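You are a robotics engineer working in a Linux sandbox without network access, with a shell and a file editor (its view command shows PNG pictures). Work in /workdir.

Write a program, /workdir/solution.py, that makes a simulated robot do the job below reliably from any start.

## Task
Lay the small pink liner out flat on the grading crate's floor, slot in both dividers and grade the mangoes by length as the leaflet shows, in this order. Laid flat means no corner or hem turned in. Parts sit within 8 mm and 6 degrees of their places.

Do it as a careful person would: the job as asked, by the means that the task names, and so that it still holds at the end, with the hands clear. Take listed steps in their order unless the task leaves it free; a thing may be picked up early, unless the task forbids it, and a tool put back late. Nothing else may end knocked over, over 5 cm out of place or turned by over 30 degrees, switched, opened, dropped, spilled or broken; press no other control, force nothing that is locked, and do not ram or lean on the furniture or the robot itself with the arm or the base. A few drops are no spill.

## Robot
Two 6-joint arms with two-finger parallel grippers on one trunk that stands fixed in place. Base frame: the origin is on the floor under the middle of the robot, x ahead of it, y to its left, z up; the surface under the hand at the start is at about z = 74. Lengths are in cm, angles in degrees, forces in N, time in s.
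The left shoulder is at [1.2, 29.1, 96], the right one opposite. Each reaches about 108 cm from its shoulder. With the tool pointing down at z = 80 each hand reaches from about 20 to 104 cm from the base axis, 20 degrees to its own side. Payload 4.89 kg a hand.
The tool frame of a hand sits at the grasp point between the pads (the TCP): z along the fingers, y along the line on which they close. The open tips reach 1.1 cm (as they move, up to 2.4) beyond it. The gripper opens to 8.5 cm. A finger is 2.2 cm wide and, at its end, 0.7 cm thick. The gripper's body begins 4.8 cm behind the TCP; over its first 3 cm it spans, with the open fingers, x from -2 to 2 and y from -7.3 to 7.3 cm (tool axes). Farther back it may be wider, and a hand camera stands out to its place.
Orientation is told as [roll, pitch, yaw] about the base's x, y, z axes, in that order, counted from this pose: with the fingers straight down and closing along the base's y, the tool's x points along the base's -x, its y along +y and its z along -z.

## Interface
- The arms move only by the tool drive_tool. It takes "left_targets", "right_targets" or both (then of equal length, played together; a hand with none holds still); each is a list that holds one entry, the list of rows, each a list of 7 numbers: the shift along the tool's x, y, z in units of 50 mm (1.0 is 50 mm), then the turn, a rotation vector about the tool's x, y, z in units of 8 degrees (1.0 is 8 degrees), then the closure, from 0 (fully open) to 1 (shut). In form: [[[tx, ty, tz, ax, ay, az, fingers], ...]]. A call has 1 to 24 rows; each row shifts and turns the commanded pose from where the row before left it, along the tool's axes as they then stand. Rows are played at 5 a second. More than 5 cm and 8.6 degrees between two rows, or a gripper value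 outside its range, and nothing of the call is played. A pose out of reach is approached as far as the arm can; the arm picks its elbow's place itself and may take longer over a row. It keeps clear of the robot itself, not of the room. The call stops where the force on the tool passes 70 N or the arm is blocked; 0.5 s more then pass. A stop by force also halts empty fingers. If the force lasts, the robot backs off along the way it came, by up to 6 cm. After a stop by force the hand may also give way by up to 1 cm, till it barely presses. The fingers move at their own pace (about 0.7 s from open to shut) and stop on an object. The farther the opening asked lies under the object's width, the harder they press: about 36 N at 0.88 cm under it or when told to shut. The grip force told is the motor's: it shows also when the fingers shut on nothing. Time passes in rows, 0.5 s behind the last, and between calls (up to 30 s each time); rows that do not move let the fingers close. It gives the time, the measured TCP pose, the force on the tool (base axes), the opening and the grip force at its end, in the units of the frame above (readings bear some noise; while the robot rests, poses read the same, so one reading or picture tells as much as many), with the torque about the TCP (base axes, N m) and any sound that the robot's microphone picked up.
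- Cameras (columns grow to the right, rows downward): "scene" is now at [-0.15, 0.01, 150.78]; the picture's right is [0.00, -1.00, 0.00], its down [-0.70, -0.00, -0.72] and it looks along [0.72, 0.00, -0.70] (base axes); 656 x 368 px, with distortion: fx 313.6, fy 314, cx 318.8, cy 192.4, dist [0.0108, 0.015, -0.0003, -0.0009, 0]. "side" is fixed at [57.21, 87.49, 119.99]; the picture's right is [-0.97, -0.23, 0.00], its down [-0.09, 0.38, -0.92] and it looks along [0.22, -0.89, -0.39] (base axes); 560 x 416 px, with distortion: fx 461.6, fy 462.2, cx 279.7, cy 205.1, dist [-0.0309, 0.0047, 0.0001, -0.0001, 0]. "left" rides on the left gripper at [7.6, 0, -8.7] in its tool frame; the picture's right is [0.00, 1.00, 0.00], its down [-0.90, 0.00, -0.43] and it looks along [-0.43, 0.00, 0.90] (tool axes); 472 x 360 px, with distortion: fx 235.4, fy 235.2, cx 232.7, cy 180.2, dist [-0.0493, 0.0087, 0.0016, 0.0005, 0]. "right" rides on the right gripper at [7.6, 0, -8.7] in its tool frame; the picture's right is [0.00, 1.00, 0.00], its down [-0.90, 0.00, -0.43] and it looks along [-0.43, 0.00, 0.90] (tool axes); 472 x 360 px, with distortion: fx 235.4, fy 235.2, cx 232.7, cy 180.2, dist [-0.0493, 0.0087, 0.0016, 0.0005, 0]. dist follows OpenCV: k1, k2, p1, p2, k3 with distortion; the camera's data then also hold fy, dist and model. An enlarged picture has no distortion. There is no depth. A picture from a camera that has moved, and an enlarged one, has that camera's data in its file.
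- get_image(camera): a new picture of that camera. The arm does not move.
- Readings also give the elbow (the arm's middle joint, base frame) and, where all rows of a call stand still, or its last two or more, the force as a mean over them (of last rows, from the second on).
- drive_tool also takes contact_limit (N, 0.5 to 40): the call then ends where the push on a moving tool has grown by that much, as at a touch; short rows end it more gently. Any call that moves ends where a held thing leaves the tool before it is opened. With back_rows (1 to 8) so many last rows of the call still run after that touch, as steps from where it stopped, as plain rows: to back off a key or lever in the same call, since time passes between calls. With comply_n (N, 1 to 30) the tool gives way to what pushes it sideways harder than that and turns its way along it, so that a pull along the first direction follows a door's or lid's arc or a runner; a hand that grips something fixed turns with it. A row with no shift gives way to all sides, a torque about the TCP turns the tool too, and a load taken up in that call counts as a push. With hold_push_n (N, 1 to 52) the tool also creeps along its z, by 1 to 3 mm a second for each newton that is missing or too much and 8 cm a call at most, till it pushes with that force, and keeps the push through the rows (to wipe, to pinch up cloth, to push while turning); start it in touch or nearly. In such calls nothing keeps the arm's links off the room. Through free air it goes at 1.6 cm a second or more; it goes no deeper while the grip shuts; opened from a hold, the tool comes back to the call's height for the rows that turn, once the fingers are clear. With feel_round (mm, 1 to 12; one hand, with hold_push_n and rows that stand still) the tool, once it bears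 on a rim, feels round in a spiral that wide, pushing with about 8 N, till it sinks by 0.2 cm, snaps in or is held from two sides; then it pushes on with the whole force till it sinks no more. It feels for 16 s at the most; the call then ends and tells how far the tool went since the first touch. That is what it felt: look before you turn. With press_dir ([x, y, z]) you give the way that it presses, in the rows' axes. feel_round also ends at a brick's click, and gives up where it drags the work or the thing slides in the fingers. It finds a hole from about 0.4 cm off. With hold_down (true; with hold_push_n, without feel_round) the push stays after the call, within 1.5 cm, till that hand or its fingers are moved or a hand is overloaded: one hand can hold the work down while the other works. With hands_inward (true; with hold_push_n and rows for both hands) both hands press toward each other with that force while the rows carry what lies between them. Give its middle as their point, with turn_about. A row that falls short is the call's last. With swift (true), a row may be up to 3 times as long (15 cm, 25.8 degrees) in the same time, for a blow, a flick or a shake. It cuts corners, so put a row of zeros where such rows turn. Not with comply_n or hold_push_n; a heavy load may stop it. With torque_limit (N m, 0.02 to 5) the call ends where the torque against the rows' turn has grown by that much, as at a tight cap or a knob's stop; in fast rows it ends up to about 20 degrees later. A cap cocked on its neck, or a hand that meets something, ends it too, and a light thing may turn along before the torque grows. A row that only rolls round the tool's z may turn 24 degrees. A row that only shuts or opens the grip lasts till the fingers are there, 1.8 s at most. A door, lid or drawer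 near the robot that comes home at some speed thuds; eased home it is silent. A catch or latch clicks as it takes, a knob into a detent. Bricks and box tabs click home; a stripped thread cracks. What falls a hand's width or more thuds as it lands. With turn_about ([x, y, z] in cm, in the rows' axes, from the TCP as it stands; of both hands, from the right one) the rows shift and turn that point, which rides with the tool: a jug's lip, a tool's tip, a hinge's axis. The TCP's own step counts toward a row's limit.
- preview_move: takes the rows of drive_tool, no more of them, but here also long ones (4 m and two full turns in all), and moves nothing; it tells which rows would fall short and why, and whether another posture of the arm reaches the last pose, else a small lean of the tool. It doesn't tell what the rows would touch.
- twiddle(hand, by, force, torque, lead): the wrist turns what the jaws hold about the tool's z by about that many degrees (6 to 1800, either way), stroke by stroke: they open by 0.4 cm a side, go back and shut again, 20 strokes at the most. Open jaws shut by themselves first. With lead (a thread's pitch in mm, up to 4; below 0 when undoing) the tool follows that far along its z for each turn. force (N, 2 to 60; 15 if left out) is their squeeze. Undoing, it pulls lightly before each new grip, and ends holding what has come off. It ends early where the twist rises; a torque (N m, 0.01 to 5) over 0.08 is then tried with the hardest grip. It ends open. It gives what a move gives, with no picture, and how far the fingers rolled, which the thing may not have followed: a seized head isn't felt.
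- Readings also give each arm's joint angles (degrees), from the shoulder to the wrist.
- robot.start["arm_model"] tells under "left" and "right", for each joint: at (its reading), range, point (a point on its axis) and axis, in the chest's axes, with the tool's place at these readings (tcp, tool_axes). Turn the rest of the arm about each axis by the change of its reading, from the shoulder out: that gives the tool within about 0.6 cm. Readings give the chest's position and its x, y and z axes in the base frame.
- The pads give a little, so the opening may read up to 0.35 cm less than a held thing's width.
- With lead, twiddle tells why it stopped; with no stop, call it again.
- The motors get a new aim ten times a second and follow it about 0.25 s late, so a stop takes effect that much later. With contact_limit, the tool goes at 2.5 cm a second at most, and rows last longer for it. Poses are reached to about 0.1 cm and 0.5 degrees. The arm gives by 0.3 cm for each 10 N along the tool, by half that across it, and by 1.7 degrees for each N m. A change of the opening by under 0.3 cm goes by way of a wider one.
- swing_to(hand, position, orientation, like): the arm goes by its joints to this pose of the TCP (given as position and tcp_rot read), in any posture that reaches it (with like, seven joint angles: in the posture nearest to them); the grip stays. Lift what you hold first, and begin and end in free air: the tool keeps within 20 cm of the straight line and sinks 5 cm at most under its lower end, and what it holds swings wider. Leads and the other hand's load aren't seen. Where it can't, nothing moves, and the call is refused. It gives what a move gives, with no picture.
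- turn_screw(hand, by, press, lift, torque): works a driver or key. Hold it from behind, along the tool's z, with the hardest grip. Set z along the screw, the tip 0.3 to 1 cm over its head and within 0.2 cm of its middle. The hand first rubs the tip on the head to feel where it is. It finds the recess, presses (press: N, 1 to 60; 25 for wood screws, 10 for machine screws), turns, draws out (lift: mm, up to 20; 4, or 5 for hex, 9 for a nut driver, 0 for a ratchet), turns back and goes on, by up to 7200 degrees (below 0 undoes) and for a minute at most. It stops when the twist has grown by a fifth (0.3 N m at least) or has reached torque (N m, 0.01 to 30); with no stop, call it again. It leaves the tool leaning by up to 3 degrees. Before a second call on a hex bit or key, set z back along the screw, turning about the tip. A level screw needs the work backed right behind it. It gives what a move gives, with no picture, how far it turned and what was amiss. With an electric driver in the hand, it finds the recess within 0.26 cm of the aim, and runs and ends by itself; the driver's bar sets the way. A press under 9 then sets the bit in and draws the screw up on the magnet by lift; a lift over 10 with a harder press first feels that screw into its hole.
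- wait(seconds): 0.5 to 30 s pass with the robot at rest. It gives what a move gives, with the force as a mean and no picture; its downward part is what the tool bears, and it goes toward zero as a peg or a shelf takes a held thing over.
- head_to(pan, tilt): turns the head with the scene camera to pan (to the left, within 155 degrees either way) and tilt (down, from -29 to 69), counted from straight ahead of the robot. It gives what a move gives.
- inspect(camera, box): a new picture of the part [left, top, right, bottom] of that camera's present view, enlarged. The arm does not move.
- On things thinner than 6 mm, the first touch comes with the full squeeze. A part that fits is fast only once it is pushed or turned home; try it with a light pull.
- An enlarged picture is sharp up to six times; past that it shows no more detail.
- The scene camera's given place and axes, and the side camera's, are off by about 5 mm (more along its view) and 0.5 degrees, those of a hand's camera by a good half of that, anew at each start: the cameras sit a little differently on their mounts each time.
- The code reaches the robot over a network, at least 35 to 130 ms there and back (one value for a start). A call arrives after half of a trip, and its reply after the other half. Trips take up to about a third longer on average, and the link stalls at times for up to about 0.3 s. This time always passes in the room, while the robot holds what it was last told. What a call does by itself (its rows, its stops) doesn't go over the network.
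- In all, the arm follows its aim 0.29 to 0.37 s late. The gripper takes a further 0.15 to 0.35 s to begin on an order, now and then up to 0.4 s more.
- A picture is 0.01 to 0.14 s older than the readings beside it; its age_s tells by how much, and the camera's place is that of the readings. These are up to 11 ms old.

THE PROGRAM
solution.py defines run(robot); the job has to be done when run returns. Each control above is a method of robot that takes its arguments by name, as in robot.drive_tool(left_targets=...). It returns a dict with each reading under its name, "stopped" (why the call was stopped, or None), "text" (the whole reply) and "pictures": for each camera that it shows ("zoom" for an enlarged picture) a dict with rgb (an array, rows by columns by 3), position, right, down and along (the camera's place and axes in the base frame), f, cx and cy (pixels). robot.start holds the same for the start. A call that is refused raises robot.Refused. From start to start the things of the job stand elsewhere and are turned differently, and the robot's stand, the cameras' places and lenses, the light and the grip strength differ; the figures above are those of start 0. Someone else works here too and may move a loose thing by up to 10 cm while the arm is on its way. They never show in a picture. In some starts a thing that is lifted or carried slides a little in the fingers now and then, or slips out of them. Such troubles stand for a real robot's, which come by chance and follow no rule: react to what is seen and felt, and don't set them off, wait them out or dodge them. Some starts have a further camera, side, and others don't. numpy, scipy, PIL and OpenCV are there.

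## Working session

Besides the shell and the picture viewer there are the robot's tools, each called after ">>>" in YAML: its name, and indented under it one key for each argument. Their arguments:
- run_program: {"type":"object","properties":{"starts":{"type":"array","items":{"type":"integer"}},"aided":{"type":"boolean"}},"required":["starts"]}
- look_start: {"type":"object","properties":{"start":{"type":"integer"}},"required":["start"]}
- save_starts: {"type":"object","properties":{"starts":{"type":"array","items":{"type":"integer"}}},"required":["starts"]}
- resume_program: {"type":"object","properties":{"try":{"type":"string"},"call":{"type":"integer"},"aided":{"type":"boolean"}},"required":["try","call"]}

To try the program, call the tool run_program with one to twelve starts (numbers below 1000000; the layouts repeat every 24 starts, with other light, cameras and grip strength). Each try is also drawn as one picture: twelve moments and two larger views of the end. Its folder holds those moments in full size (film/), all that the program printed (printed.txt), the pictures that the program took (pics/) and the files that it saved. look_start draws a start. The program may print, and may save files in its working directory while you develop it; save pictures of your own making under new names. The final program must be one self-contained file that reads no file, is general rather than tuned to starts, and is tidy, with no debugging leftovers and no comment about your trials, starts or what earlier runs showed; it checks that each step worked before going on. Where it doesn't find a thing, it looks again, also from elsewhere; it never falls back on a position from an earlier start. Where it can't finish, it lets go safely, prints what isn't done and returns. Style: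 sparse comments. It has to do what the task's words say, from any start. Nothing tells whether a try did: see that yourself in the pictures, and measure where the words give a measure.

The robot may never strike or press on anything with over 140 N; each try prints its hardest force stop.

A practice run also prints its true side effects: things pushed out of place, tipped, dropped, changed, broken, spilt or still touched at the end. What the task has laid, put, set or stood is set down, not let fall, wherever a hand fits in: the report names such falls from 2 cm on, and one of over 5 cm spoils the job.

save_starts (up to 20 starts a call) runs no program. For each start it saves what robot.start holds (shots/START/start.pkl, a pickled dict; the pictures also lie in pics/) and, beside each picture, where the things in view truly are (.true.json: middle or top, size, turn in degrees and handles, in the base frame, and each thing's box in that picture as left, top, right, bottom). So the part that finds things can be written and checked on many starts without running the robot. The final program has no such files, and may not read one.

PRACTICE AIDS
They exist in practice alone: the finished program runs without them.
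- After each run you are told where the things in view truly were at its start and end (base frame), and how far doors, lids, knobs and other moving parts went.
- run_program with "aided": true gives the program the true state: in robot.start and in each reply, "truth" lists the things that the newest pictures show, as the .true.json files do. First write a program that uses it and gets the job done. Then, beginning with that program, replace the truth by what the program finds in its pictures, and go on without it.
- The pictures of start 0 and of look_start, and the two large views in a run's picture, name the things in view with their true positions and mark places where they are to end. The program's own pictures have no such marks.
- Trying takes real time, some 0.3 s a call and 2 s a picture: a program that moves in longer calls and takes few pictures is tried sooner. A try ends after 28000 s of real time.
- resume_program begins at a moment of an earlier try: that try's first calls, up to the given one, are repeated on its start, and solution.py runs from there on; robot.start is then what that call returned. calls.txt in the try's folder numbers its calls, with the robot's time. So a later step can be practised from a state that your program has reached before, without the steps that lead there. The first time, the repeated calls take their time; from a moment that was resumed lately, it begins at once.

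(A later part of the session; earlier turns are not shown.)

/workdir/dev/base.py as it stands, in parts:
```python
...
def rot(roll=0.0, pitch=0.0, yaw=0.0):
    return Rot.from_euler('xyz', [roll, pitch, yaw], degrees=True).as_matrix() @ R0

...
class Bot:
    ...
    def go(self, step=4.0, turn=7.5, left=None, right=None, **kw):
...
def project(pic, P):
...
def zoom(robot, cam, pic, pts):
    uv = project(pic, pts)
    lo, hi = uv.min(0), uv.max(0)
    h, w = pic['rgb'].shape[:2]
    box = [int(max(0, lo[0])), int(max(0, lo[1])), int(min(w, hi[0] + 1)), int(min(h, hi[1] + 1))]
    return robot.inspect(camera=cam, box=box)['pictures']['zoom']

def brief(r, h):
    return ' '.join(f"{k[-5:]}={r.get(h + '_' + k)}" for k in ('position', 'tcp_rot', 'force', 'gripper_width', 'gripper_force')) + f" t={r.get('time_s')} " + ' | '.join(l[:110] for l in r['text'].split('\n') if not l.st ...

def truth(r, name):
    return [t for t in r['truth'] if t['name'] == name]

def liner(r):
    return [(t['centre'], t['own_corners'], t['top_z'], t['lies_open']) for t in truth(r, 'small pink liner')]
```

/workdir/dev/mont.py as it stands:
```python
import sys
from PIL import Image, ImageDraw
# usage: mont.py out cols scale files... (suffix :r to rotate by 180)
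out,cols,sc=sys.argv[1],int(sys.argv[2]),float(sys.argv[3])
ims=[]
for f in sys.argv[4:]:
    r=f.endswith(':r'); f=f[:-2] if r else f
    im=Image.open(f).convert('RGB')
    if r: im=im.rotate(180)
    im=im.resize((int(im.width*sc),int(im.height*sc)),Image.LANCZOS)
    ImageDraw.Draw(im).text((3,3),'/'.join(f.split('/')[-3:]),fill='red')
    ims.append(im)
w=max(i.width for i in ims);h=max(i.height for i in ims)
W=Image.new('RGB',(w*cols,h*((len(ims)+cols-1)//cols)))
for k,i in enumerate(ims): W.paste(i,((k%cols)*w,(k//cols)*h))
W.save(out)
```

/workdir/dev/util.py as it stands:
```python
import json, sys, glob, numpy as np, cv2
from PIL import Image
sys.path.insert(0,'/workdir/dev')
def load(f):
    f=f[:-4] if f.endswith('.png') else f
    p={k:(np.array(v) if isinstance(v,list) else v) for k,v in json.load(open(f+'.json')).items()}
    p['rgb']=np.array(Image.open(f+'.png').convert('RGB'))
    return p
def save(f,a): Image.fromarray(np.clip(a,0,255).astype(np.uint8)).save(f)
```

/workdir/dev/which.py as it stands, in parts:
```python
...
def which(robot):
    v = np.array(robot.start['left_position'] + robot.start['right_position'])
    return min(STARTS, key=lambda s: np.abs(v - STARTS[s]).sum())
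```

View /workdir/dev/m2.png

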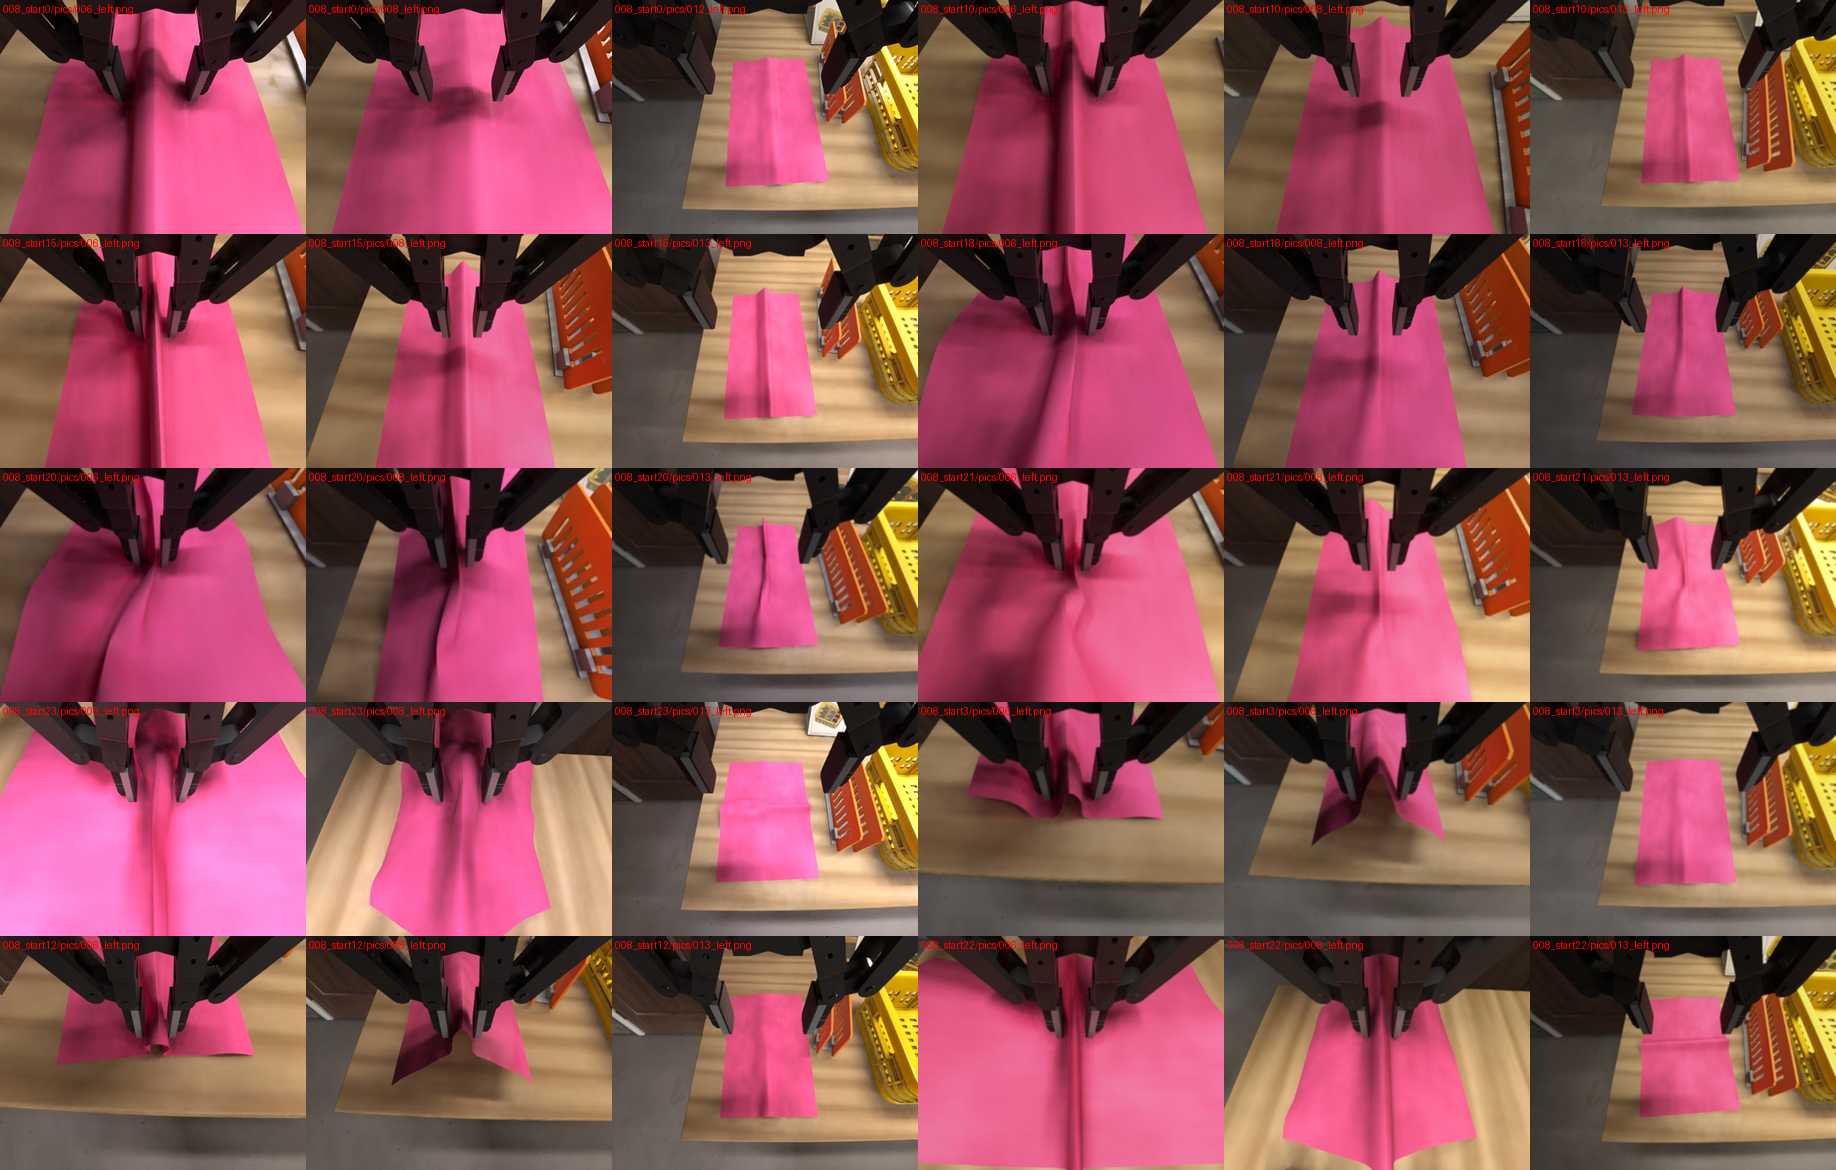

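```bash
cd /workdir; cat > dev/g2.py <<'E'
from util import *
from base import *
p=load('runs/005_start0/pics/033_zoom')
s=25
U,V=np.meshgrid(np.arange(-12*s,12*s+1)/s,np.arange(20*s,-4*s-1,-1)/s)
uv=project(p,np.stack([74-U,0*U+40.3,78+V],-1)).astype(np.float32)
im=cv2.remap((255*(p['rgb']/255.)**0.5).astype(np.uint8),uv[...,0],uv[...,1],cv2.INTER_CUBIC)
for k in range(0,25,2):
    cv2.line(im,(k*s,0),(k*s,24*s),(0,255,0) if k==12 else (0,90,0),1); cv2.line(im,(0,k*s),(24*s,k*s),(0,255,0) if k==20 else (0,90,0),1)
z=load('runs/007_start0/pics/003_zoom')['rgb'][::-1,::-1]
f=z.astype(int); m=((f.min(2)>120)&(f[...,2]>0.7*f[...,0])).astype(np.uint8)
n,l,st,c=cv2.connectedComponentsWithStats(m)
print([(c[i].round(1).tolist(),st[i,2:].tolist()) for i in range(1,n) if 40<st[i,4]<300])
z=cv2.resize(z,None,fx=1.7,fy=1.7,interpolation=cv2.INTER_CUBIC)
save('dev/m.png',np.hstack([im,z[:601]]))
E
python3 dev/g2.py
cat dev/base.py dev/which.py > solution.py; cat >> solution.py <<'E'

def run(robot):
    b = Bot(robot)
    op, cl, d = {0: (3.5, 0, 14), 10: (5, 0, 14), 15: (6, 0.8, 14), 18: (3.5, 0, 8), 20: (6.5, 0, 14), 21: (4, 0, 0)}[which(robot)]
    print('PARAM', op, cl, d)
    g = 1 - op / 8.54
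    L = truth(robot.start, 'small pink liner')[0]
    C = truth(robot.start, "grading crate's floor")[0]
    c = np.array(L['centre'][:2]) - d * np.array([np.cos(0.035), np.sin(0.035)])
    r = b.go(right=[([55, -45, 105], rot())], left=[([*c, 100], rot(0, 0, 2), g), ([*c, 77.5], None)])
    r = b.go(step=0.5, left=[([*c, 74.5], None)], contact_limit=3)
    r = b.go(left=[(None, None, g, 2)] + [(None, None, x) for x in np.linspace(g, 1 - cl / 8.54, 12)] + [(None, None, None, 4)], hold_push_n=5)
    r = b.go(step=2, left=[([*c, 98], None)])
    t = np.array(C['top'][:2]) + [0, d]
    r = b.go(step=2.5, turn=5, left=[([*t, 98], rot(0, 0, -90))])
    r = robot.get_image(camera='scene')
    print(liner(r))
    r = b.go(step=1.5, left=[([*t, 79], None)])
    r = b.go(step=0.5, left=[([*t, 76], None)], contact_limit=3)
    r = robot.get_image(camera='scene')
    print(liner(r))
    g2 = max(0, g - 0.2)
    r = b.go(left=[(None, None, None, 2)] + [(None, None, x) for x in np.linspace(1 - cl / 8.54, g2, 18)] + [(None, None, None, 4)], hold_push_n=5)
    print(brief(r, 'left'))
    r = robot.get_image(camera='scene')
    print(liner(r))
    r = b.go(left=[([*t, 90], None), ([79, 4, 97], None, 0)])
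    r = robot.get_image(camera='left')
    print(liner(r))
    r = b.go(left=[([60, 40, 105], rot())])
    r = robot.get_image(camera='scene')
    zoom(robot, 'scene', r['pictures']['scene'], [[64, 18, 74], [64, -24, 74], [94, 18, 86], [94, -24, 86], [64, 18, 86], [64, -24, 86]])
E
```

```text
[([109.8, 5.0], [27, 13, 266]), ([284.9, 4.3], [22, 10, 206]), ([335.5, 3.7], [26, 10, 191]), ([336.4, 125.1], [11, 10, 84]), ([214.3, 127.4], [12, 10, 116]), ([334.3, 150.8], [17, 11, 127]), ([213.8, 152.3], [15, 11, 104]), ([373.8, 174.4], [22, 11, 215]), ([414.5, 173.6], [22, 10, 212]), ([250.6, 175.9], [22, 11, 222]), ([291.7, 175.5], [22, 10, 212]), ([331.2, 174.6], [19, 10, 185]), ([86.8, 178.3], [22, 11, 218]), ([127.7, 177.5], [22, 10, 213]), ([168.5, 177.0], [22, 11, 223]), ([214.5, 176.5], [12, 10, 119]), ([369.1, 196.8], [19, 11, 95]), ([331.6, 198.4], [18, 11, 158]), ([214.5, 200.5], [12, 10, 119]), ([336.0, 223.3], [8, 14, 68]), ([199.1, 227.3], [9, 13, 50]), ([212.8, 223.9], [11, 10, 82]), ([329.8, 246.7], [25, 11, 187]), ([214.5, 248.5], [12, 10, 119]), ([370.9, 248.6], [21, 7, 113]), ([249.5, 252.2], [21, 3, 47]), ([371.9, 269.8], [22, 11, 204]), ([412.1, 269.5], [21, 10, 204]), ([250.5, 271.6], [22, 10, 211]), ([291.2, 271.2], [21, 10, 192]), ([329.7, 270.5], [18, 10, 176]), ([88.6, 274.3], [22, 11, 206]), ([128.7, 271.9], [21, 8, 136]), ([169.9, 272.6], [22, 10, 200]), ([214.4, 272.5], [12, 10, 118]), ([214.5, 296.0], [12, 10, 108]), ([331.9, 294.1], [15, 10, 126]), ([334.3, 317.8], [9, 11, 70]), ([199.4, 318.6], [8, 11, 41]), ([211.5, 319.5], [6, 10, 60])]
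```

View /workdir/dev/m.png

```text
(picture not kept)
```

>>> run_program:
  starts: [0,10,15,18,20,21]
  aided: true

```text
start 0: the program ran to its end; ended at 41 s after 16 calls; force stops 0; side effects: none; picture: runs/009_start0/film.png
truly, at the start (base frame, cm): small pink liner middle [80.0, 40.5, 74.1], its own corners [[63.9, 29.5, 74.0], [96.8, 30.7, 74.0], [96.1, 51.5, 74.0], [63.1, 50.4, 74.0]], 100% lying open; grading crate's floor top [79.0, -3.0, 74.8], turned -90.0 degrees; crate divider middle [88.2, 25.7, 79.1], turned -6.0 degrees; crate divider middle [87.8, 22.1, 79.1], turned -6.0 degrees; long netted mango middle [69.4, -30.0, 76.5], turned 7.0 degrees; long netted mango middle [96.4, -39.7, 76.5], turned 174.0 degrees; long netted mango middle [80.7, -50.7, 76.5], turned -21.0 degrees; medium netted mango middle [84.3, -30.4, 76.3], turned -176.0 degrees; medium netted mango middle [68.1, -39.0, 76.3], turned -3.0 degrees; medium netted mango middle [98.2, -51.1, 76.3], turned 7.0 degrees; short netted mango middle [105.5, -20.4, 76.1], turned 14.0 degrees; short netted mango middle [80.2, -39.7, 76.1], turned 180.0 degrees; short netted mango middle [65.8, -50.4, 76.1], turned 164.0 degrees; grading crate middle [79.0, -3.0, 79.5], turned -90.0 degrees
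truly, at the end (base frame, cm): small pink liner middle [77.9, -2.6, 75.1], its own corners [[68.2, 14.1, 74.8], [67.1, -18.8, 74.9], [88.0, -19.3, 74.8], [88.2, 13.7, 75.5]], 100% lying open; grading crate's floor top [79.0, -3.0, 74.8], turned -90.0 degrees; crate divider middle [88.2, 25.7, 79.1], turned -6.0 degrees; crate divider middle [87.8, 22.1, 79.1], turned -6.0 degrees; long netted mango middle [69.4, -30.0, 76.5], turned 7.0 degrees; long netted mango middle [96.4, -39.7, 76.5], turned 174.0 degrees; long netted mango middle [80.7, -50.7, 76.5], turned -21.0 degrees; medium netted mango middle [84.3, -30.4, 76.3], turned -176.0 degrees; medium netted mango middle [68.1, -39.0, 76.3], turned -3.0 degrees; medium netted mango middle [98.2, -51.1, 76.3], turned 7.0 degrees; short netted mango middle [105.5, -20.4, 76.1], turned 14.0 degrees; short netted mango middle [80.2, -39.7, 76.1], turned 180.0 degrees; short netted mango middle [65.8, -50.4, 76.1], turned 164.0 degrees; divider holder middle [88.0, 23.9, 75.1], turned -6.0 degrees
PARAM 3.5 0 14
[([78.1, -2.5, 97.3], [[71.4, 14.0, 91.0], [68.4, -18.5, 93.8], [86.3, -18.4, 104.6], [86.7, 13.9, 98.7]], 104.6, 0.86)]
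[([77.9, -2.2, 77.3], [[71.6, 14.4, 79.2], [67.1, -17.6, 75.0], [86.0, -18.5, 83.2], [87.9, 13.7, 76.6]], 83.2, 0.9)]
ition=[78.99, 11.06, 76.94] p_rot=[0.1, -0.2, -90.0] force=[-0.4, -0.2, 4.9] width=5.25 force=0.7 t=34.5 
[([77.8, -2.6, 75.7], [[68.1, 14.1, 74.8], [67.0, -18.8, 75.0], [87.7, -19.1, 74.8], [88.5, 13.5, 75.4]], 77.4, 1.0)]
[([77.9, -2.6, 75.1], [[68.2, 14.1, 74.8], [67.1, -18.8, 74.9], [88.0, -19.3, 74.8], [88.2, 13.7, 75.5]], 76.4, 1.0)]

start 10: the program ran to its end; ended at 43 s after 16 calls; force stops 0; side effects: none; picture: runs/009_start10/film.png
truly, at the start (base frame, cm): small pink liner middle [80.0, 40.5, 74.1], its own corners [[63.9, 29.5, 74.0], [96.9, 30.6, 74.0], [96.1, 51.5, 74.0], [63.2, 50.4, 74.0]], 100% lying open; grading crate's floor top [79.0, -3.0, 74.8], turned -90.0 degrees; crate divider middle [77.3, 25.9, 79.1], turned -11.0 degrees; crate divider middle [76.7, 22.3, 79.1], turned -11.0 degrees; long netted mango middle [67.8, -29.0, 76.5], turned -3.0 degrees; long netted mango middle [96.6, -39.7, 76.5], turned -174.0 degrees; long netted mango middle [80.9, -47.2, 76.5], turned -2.0 degrees; medium netted mango middle [81.6, -29.0, 76.3], turned -176.0 degrees; medium netted mango middle [68.2, -38.8, 76.3], turned -4.0 degrees; medium netted mango middle [104.7, -48.4, 76.3], turned 4.0 degrees; short netted mango middle [104.3, -29.7, 76.1], turned -15.0 degrees; short netted mango middle [79.9, -38.5, 76.1], turned -174.0 degrees; short netted mango middle [68.0, -52.6, 76.1], turned 172.0 degrees; divider holder middle [77.0, 24.1, 75.1], turned -11.0 degrees; grading crate middle [79.0, -3.0, 79.5], turned -90.0 degrees
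truly, at the end (base frame, cm): small pink liner middle [78.6, -1.9, 75.8], its own corners [[70.7, 14.5, 79.2], [68.3, -18.3, 76.8], [89.1, -18.2, 74.8], [87.6, 14.7, 75.8]], 95% lying open; grading crate's floor top [79.0, -3.0, 74.8], turned -90.0 degrees; crate divider middle [77.3, 25.9, 79.1], turned -11.0 degrees; crate divider middle [76.7, 22.3, 79.1], turned -11.0 degrees; long netted mango middle [67.8, -29.0, 76.5], turned -3.0 degrees; long netted mango middle [96.6, -39.7, 76.5], turned -174.0 degrees; long netted mango middle [80.9, -47.2, 76.5], turned -2.0 degrees; medium netted mango middle [81.6, -29.0, 76.3], turned -176.0 degrees; medium netted mango middle [68.2, -38.8, 76.3], turned -4.0 degrees; medium netted mango middle [104.7, -48.4, 76.3], turned 4.0 degrees; short netted mango middle [104.3, -29.7, 76.1], turned -15.0 degrees; short netted mango middle [79.9, -38.5, 76.1], turned -174.0 degrees; short netted mango middle [68.0, -52.6, 76.1], turned 172.0 degrees; divider holder middle [77.0, 24.1, 75.1], turned -11.0 degrees
PARAM 5 0 14
[([75.3, -1.9, 96.8], [[72.9, 15.9, 93.6], [62.7, -15.3, 91.9], [77.4, -18.4, 105.8], [83.6, 13.5, 100.8]], 105.8, 0.67)]
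[([77.0, -1.5, 79.2], [[75.8, 15.1, 80.3], [66.4, -14.4, 84.6], [82.3, -16.5, 88.6], [86.8, 13.3, 76.2]], 88.6, 0.74)]
ition=[79.18, 11.03, 76.61] p_rot=[0.2, -0.2, -90.0] force=[0.3, 0.5, 4.8] width=6.77 force=1.0 t=36.4 
[([78.6, -1.8, 77.9], [[70.4, 14.8, 77.9], [68.6, -17.7, 82.7], [88.9, -18.0, 78.3], [87.5, 14.7, 75.3]], 82.7, 0.92)]
[([78.6, -1.9, 75.8], [[70.7, 14.5, 79.2], [68.3, -18.3, 76.8], [89.1, -18.2, 74.8], [87.6, 14.7, 75.8]], 79.2, 0.95)]

start 15: the program ran to its end; ended at 37 s after 16 calls; force stops 0; side effects: none; picture: runs/009_start15/film.png
truly, at the start (base frame, cm): small pink liner middle [80.0, 40.5, 74.1], its own corners [[63.9, 29.5, 74.0], [96.8, 30.7, 74.0], [96.1, 51.5, 74.0], [63.1, 50.4, 74.0]], 100% lying open; grading crate's floor top [79.0, -3.0, 74.8], turned -90.0 degrees; crate divider middle [87.8, 25.8, 79.1], turned -8.0 degrees; crate divider middle [87.3, 22.2, 79.1], turned -8.0 degrees; long netted mango middle [67.8, -28.4, 76.5], turned 4.0 degrees; long netted mango middle [93.8, -39.2, 76.5], turned 178.0 degrees; long netted mango middle [80.9, -52.2, 76.5], turned -4.0 degrees; medium netted mango middle [81.8, -29.2, 76.3], turned 164.0 degrees; medium netted mango middle [68.6, -37.1, 76.3], turned -9.0 degrees; medium netted mango middle [95.7, -49.0, 76.3], turned -18.0 degrees; short netted mango middle [98.2, -28.4, 76.1], turned 2.0 degrees; short netted mango middle [81.6, -39.6, 76.1], turned -180.0 degrees; short netted mango middle [66.9, -47.0, 76.1], turned 169.0 degrees; grading crate middle [79.0, -3.0, 79.5], turned -90.0 degrees
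truly, at the end (base frame, cm): small pink liner middle [85.6, 43.0, 75.9], its own corners [[68.9, 33.8, 74.9], [85.8, 61.5, 71.6], [102.8, 51.6, 77.9], [82.9, 26.3, 82.7]], 93% lying open; grading crate's floor top [79.0, -3.0, 74.8], turned -90.0 degrees; crate divider middle [87.8, 25.6, 79.1], turned -8.0 degrees; crate divider middle [87.3, 22.2, 79.1], turned -8.0 degrees; long netted mango middle [67.8, -28.4, 76.5], turned 4.0 degrees; long netted mango middle [93.8, -39.2, 76.5], turned 178.0 degrees; long netted mango middle [80.9, -52.2, 76.5], turned -4.0 degrees; medium netted mango middle [81.8, -29.2, 76.3], turned 164.0 degrees; medium netted mango middle [68.6, -37.1, 76.3], turned -9.0 degrees; medium netted mango middle [95.7, -49.0, 76.3], turned -18.0 degrees; short netted mango middle [98.2, -28.4, 76.1], turned 2.0 degrees; short netted mango middle [81.6, -39.6, 76.1], turned -180.0 degrees; short netted mango middle [66.9, -47.0, 76.1], turned 169.0 degrees; divider holder middle [87.6, 24.0, 75.1], turned -8.0 degrees
PARAM 6 0.8 14
[([83.5, 24.7, 88.5], [[70.7, 14.9, 97.4], [81.4, 31.6, 74.0], [97.3, 36.7, 83.3], [82.4, 15.8, 104.0]], 104.0, 0.48)]
[([85.6, 43.0, 75.9], [[68.9, 33.8, 74.9], [85.8, 61.5, 71.6], [102.8, 51.6, 77.9], [82.9, 26.3, 82.7]], 82.7, 0.93)]
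ition=[79.06, 11.03, 76.16] p_rot=[0.0, 0.0, -90.0] force=[-1.0, 0.7, 4.4] width=7.74 force=1.3 t=31.1 
[([85.6, 43.0, 75.9], [[68.9, 33.8, 74.9], [85.8, 61.5, 71.6], [102.8, 51.6, 77.9], [82.9, 26.3, 82.7]], 82.7, 0.93)]
[([85.6, 43.0, 75.9], [[68.9, 33.8, 74.9], [85.8, 61.5, 71.6], [102.8, 51.6, 77.9], [82.9, 26.3, 82.7]], 82.7, 0.93)]

start 18: the program ran to its end; ended at 36 s after 16 calls; force stops 0; side effects: none; picture: runs/009_start18/film.png
truly, at the start (base frame, cm): small pink liner middle [80.0, 40.5, 74.1], its own corners [[63.9, 29.5, 74.0], [96.8, 30.7, 74.0], [96.1, 51.5, 74.0], [63.1, 50.4, 74.0]], 100% lying open; grading crate's floor top [79.0, -3.0, 74.8], turned -90.0 degrees; crate divider middle [90.0, 25.8, 79.1], turned 1.0 degrees; crate divider middle [90.0, 22.2, 79.1], turned 1.0 degrees; long netted mango middle [67.3, -28.9, 76.5], turned 5.0 degrees; long netted mango middle [97.6, -38.9, 76.5], turned 178.0 degrees; long netted mango middle [80.7, -52.1, 76.5], turned 2.0 degrees; medium netted mango middle [82.4, -29.9, 76.3], turned 172.0 degrees; medium netted mango middle [68.2, -38.0, 76.3], turned -10.0 degrees; medium netted mango middle [94.7, -52.5, 76.3], turned 37.0 degrees; short netted mango middle [102.2, -28.9, 76.1], turned 8.0 degrees; short netted mango middle [82.0, -41.5, 76.1], turned -152.0 degrees; short netted mango middle [66.7, -49.2, 76.1], turned -157.0 degrees; grading crate middle [79.0, -3.0, 79.5], turned -90.0 degrees
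truly, at the end (base frame, cm): small pink liner middle [79.5, -2.9, 75.4], its own corners [[70.6, 14.2, 76.0], [68.3, -18.7, 74.8], [89.2, -19.7, 74.8], [89.8, 13.0, 77.4]], 99% lying open; grading crate's floor top [79.0, -3.0, 74.8], turned -90.0 degrees; crate divider middle [90.0, 25.8, 79.1], turned 1.0 degrees; crate divider middle [90.0, 22.2, 79.1], turned 1.0 degrees; long netted mango middle [67.3, -28.9, 76.5], turned 5.0 degrees; long netted mango middle [97.6, -38.9, 76.5], turned 178.0 degrees; long netted mango middle [80.7, -52.1, 76.5], turned 2.0 degrees; medium netted mango middle [82.4, -29.9, 76.3], turned 172.0 degrees; medium netted mango middle [68.2, -38.0, 76.3], turned -10.0 degrees; medium netted mango middle [94.7, -52.5, 76.3], turned 37.0 degrees; short netted mango middle [102.2, -28.9, 76.1], turned 8.0 degrees; short netted mango middle [82.0, -41.5, 76.1], turned -152.0 degrees; short netted mango middle [66.7, -49.2, 76.1], turned -157.0 degrees
PARAM 3.5 0 8
[([78.8, -3.0, 94.0], [[71.9, 11.0, 102.7], [70.0, -18.3, 89.4], [88.1, -18.9, 90.0], [85.7, 13.3, 89.8]], 102.7, 0.77)]
[([78.8, -2.9, 76.5], [[71.0, 13.2, 79.1], [68.5, -18.8, 74.8], [88.8, -19.0, 78.2], [85.1, 13.0, 80.9]], 81.5, 0.81)]
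ition=[79.06, 5.02, 76.94] p_rot=[0.0, -0.1, -90.1] force=[-0.1, 0.0, 5.2] width=5.24 force=0.0 t=30.2 
[([79.3, -2.9, 75.6], [[70.1, 14.0, 76.7], [68.4, -18.8, 74.8], [88.8, -19.8, 75.3], [89.7, 12.9, 77.7]], 78.1, 0.98)]
[([79.5, -2.9, 75.4], [[70.6, 14.2, 76.0], [68.3, -18.7, 74.8], [89.2, -19.7, 74.8], [89.8, 13.0, 77.4]], 77.8, 0.99)]

start 20: the program ran to its end; ended at 39 s after 16 calls; force stops 0; side effects: none; picture: runs/009_start20/film.png
truly, at the start (base frame, cm): small pink liner middle [80.0, 40.5, 74.1], its own corners [[63.9, 29.5, 74.0], [96.9, 30.6, 74.0], [96.1, 51.5, 74.0], [63.2, 50.4, 74.0]], 100% lying open; grading crate's floor top [79.0, -3.0, 74.8], turned -90.0 degrees; crate divider middle [79.9, 25.5, 79.1], turned 4.0 degrees; crate divider middle [80.1, 21.9, 79.1], turned 4.0 degrees; long netted mango middle [70.2, -30.6, 76.5], turned 2.0 degrees; long netted mango middle [94.2, -39.1, 76.5], turned -176.0 degrees; long netted mango middle [80.4, -49.3, 76.5], turned -5.0 degrees; medium netted mango middle [84.3, -30.2, 76.3], turned -178.0 degrees; medium netted mango middle [67.7, -39.0, 76.3], turned -5.0 degrees; medium netted mango middle [95.9, -47.5, 76.3], turned 6.0 degrees; short netted mango middle [98.0, -30.5, 76.1], turned -12.0 degrees; short netted mango middle [81.4, -38.7, 76.1], turned 178.0 degrees; short netted mango middle [66.8, -52.0, 76.1], turned -165.0 degrees; divider holder middle [80.0, 23.7, 75.1], turned 4.0 degrees; grading crate middle [79.0, -3.0, 79.5], turned -90.0 degrees
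truly, at the end (base frame, cm): small pink liner middle [78.9, -2.9, 75.2], its own corners [[70.5, 14.5, 74.8], [67.1, -18.4, 74.8], [88.0, -20.1, 74.8], [89.8, 12.9, 74.8]], 100% lying open; grading crate's floor top [79.0, -3.0, 74.8], turned -90.0 degrees; crate divider middle [79.9, 25.5, 79.1], turned 4.0 degrees; crate divider middle [80.1, 21.9, 79.1], turned 4.0 degrees; long netted mango middle [70.2, -30.6, 76.5], turned 2.0 degrees; long netted mango middle [94.2, -39.1, 76.5], turned -176.0 degrees; long netted mango middle [80.4, -49.3, 76.5], turned -5.0 degrees; medium netted mango middle [84.3, -30.2, 76.3], turned -178.0 degrees; medium netted mango middle [67.7, -39.0, 76.3], turned -5.0 degrees; medium netted mango middle [95.9, -47.5, 76.3], turned 6.0 degrees; short netted mango middle [98.0, -30.5, 76.1], turned -12.0 degrees; short netted mango middle [81.4, -38.7, 76.1], turned 178.0 degrees; short netted mango middle [66.8, -52.0, 76.1], turned -165.0 degrees; divider holder middle [80.0, 23.7, 75.1], turned 4.0 degrees
PARAM 6.5 0 14
[([78.8, -2.9, 95.8], [[75.3, 13.6, 88.7], [70.7, -19.0, 90.9], [86.8, -19.4, 99.5], [86.6, 13.1, 94.3]], 100.4, 0.68)]
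[([79.2, -2.7, 76.9], [[71.3, 13.8, 74.8], [70.7, -19.2, 75.1], [89.3, -17.8, 82.1], [86.8, 13.2, 75.5]], 82.6, 0.8)]
ition=[79.01, 10.92, 76.09] p_rot=[0.0, -0.1, -90.1] force=[-1.6, 0.6, 4.6] width=8.25 force=1.9 t=32.8 
[([78.9, -2.9, 75.2], [[70.5, 14.5, 74.8], [67.2, -18.4, 74.8], [87.9, -20.1, 74.8], [89.9, 12.8, 74.8]], 76.6, 1.0)]
[([78.9, -2.9, 75.2], [[70.5, 14.5, 74.8], [67.1, -18.4, 74.8], [88.0, -20.1, 74.8], [89.8, 12.9, 74.8]], 76.6, 1.0)]

start 21: the program ran to its end; ended at 40 s after 16 calls; force stops 0; side effects: none; picture: runs/009_start21/film.png
truly, at the start (base frame, cm): small pink liner middle [80.0, 40.5, 74.1], its own corners [[63.9, 29.5, 74.0], [96.9, 30.6, 74.0], [96.1, 51.5, 74.0], [63.2, 50.4, 74.0]], 100% lying open; grading crate's floor top [79.0, -3.0, 74.8], turned -90.0 degrees; crate divider middle [89.5, 25.7, 79.1], turned 0.0 degrees; crate divider middle [89.5, 22.1, 79.1], turned 0.0 degrees; long netted mango middle [68.5, -28.5, 76.5], turned -2.0 degrees; long netted mango middle [95.7, -39.3, 76.5], turned 175.0 degrees; long netted mango middle [80.8, -49.6, 76.5], turned -1.0 degrees; medium netted mango middle [81.7, -27.9, 76.3], turned -180.0 degrees; medium netted mango middle [66.8, -38.6, 76.3], turned -15.0 degrees; medium netted mango middle [101.3, -49.4, 76.3], turned 29.0 degrees; short netted mango middle [95.7, -30.4, 76.1], turned 2.0 degrees; short netted mango middle [79.2, -40.0, 76.1], turned -173.0 degrees; short netted mango middle [67.0, -51.2, 76.1], turned 175.0 degrees
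truly, at the end (base frame, cm): small pink liner middle [80.5, -2.9, 76.4], its own corners [[72.1, 14.2, 76.1], [70.2, -18.7, 75.6], [89.7, -19.6, 76.9], [90.5, 12.9, 76.8]], 93% lying open; grading crate's floor top [79.0, -3.0, 74.8], turned -90.0 degrees; crate divider middle [89.5, 25.7, 79.1], turned 0.0 degrees; crate divider middle [89.5, 22.1, 79.1], turned 0.0 degrees; long netted mango middle [68.5, -28.5, 76.5], turned -2.0 degrees; long netted mango middle [95.7, -39.3, 76.5], turned 175.0 degrees; long netted mango middle [80.8, -49.6, 76.5], turned -1.0 degrees; medium netted mango middle [81.7, -27.9, 76.3], turned -180.0 degrees; medium netted mango middle [66.8, -38.6, 76.3], turned -15.0 degrees; medium netted mango middle [101.3, -49.4, 76.3], turned 29.0 degrees; short netted mango middle [95.7, -30.4, 76.1], turned 2.0 degrees; short netted mango middle [79.2, -40.0, 76.1], turned -173.0 degrees; short netted mango middle [67.0, -51.2, 76.1], turned 175.0 degrees
PARAM 4 0 0
[([79.0, -3.2, 95.5], [[72.0, 12.3, 103.4], [68.2, -16.9, 90.6], [84.7, -19.8, 89.4], [89.9, 11.9, 95.3]], 104.0, 0.77)]
[([79.1, -3.0, 76.3], [[72.4, 14.2, 77.0], [68.4, -18.2, 74.9], [87.9, -19.6, 75.5], [88.2, 12.4, 78.1]], 82.0, 0.83)]
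ition=[79.07, -2.99, 76.85] p_rot=[0.1, -0.2, -89.8] force=[-0.1, 1.3, 5.4] width=5.68 force=1.0 t=33.6 
[([80.3, -3.2, 76.7], [[71.8, 13.5, 79.2], [69.8, -19.0, 74.8], [90.5, -19.3, 76.6], [88.8, 12.6, 80.9]], 84.0, 0.91)]
[([80.5, -2.9, 76.4], [[72.1, 14.2, 76.1], [70.2, -18.7, 75.6], [89.7, -19.6, 76.9], [90.5, 12.9, 76.8]], 80.8, 0.93)]
```

```bash
cd /workdir; F=""; for s in 0 10 15 18 20 21; do P=runs/009_start$s/pics; L=($(ls $P/*left.png)); F="$F ${L[1]}:r $(ls $P/*zoom.png)"; done; python3 dev/mont.py dev/m2.png 4 0.75 $F
```

```text
(no output)
```

View /workdir/dev/m2.png

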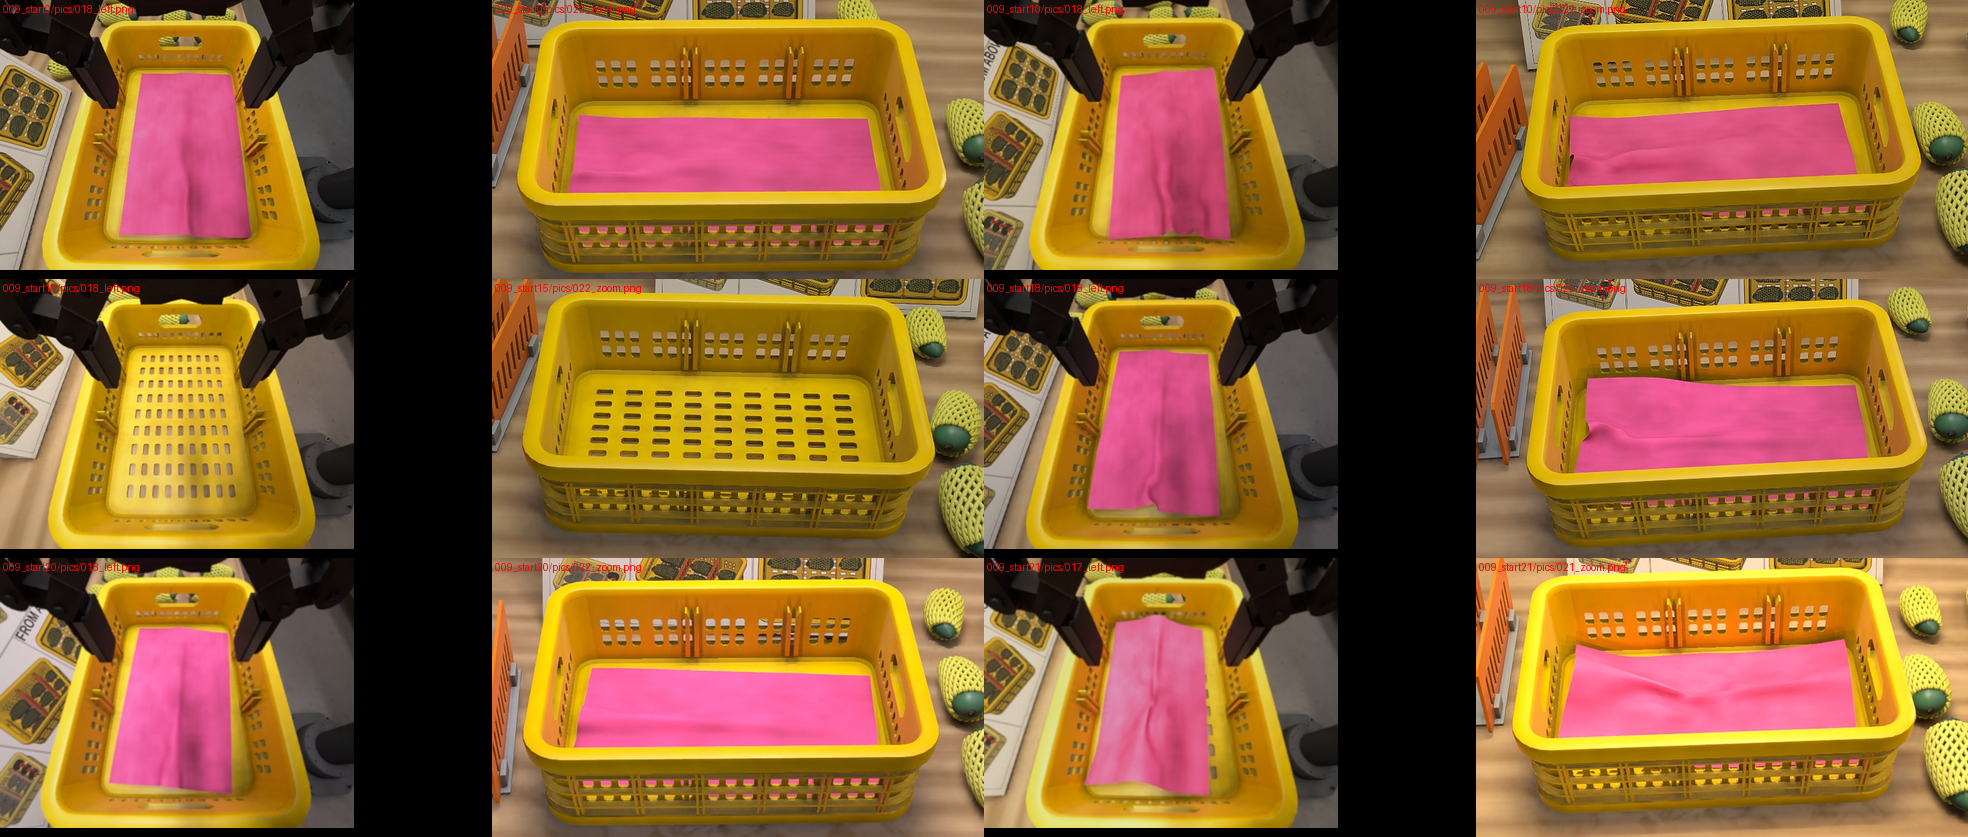

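```bash
cd /workdir; cat > dev/g3.py <<'E'
from util import *
from collections import Counter
z=load('runs/007_start0/pics/003_zoom')['rgb'][::-1,::-1].copy()
src=np.array([(86.8,178.3),(127.7,177.5),(168.5,177.0),(250.6,175.9),(291.7,175.5),(373.8,174.4),(414.5,173.6),(88.6,274.3),(169.9,272.6),(250.5,271.6),(291.2,271.2),(371.9,269.8),(412.1,269.5)])
dst=np.array([(i*3.503,2*2.076) for i in(-4,-3,-2,0,1,3,4)]+[(i*3.503,-2*2.076) for i in(-4,-2,0,1,3,4)])
s=30
H,_=cv2.findHomography(src,dst*[s,-s]+[19*s,12*s])
im=cv2.warpPerspective(z,H,(38*s,24*s),flags=cv2.INTER_CUBIC)
f=cv2.GaussianBlur(im,(0,0),1).astype(int)
m=(f[...,0]<105).astype(np.uint8)
m=cv2.morphologyEx(m,cv2.MORPH_CLOSE,cv2.getStructuringElement(cv2.MORPH_ELLIPSE,(9,9)))
m=cv2.morphologyEx(m,cv2.MORPH_OPEN,cv2.getStructuringElement(cv2.MORPH_ELLIPSE,(27,27)))
n,l,st,c=cv2.connectedComponentsWithStats(m)
for i in range(1,n):
    if st[i,4]>9000:
        x,y,w,h=st[i,:4]; M=cv2.moments((l==i).astype(np.uint8))
        print('x',round(x/s-19,2),round((x+w)/s-19,2),'y',round(12-(y+h)/s,2),round(12-y/s,2),'centroid',round(c[i][0]/s-19,2),round(12-c[i][1]/s,2),'axis',round(-np.degrees(.5*np.arctan2(2*M['mu11'],M['mu20']-M['mu02'])),1))
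        cv2.drawContours(im,cv2.findContours((l==i).astype(np.uint8),0,1)[0],-1,(255,0,0),1)
for k in range(39): cv2.line(im,(k*s,12*s-5),(k*s,12*s+5),(255,255,255),1)
save('dev/m.png',im)
C=Counter()
for f in glob.glob('shots/*/pics/000_scene.true.json'):
    for t in json.load(open(f))['things']:
        if 'mango' in t['name']: C[(t['name'],t['tilt'],t['centre'][2])]+=1
print(C)
E
python3 dev/g3.py
```

```text
x -16.97 -4.7 y 4.6 10.93 centroid -10.55 7.72 axis 1.1
x -3.1 7.27 y 4.63 10.67 centroid 2.26 7.72 axis 1.3
x 8.7 17.1 y 5.2 10.4 centroid 13.04 7.73 axis 2.4
x -16.97 -4.73 y -2.9 3.6 centroid -10.61 0.12 axis 1.8
x -3.13 7.13 y -2.67 3.07 centroid 2.21 0.1 axis 2.2
x 8.7 17.1 y -2.67 2.8 centroid 13.06 0.08 axis 1.6
x -17.0 -4.7 y -10.53 -4.27 centroid -10.6 -7.49 axis 1.4
x -3.13 7.07 y -10.3 -4.53 centroid 2.2 -7.5 axis 1.6
x 8.67 17.07 y -10.07 -4.63 centroid 13.03 -7.48 axis 2.9
Counter({('long netted mango', 6, 76.5): 72, ('medium netted mango', 6, 76.3): 72, ('short netted mango', 16, 76.1): 72})
```

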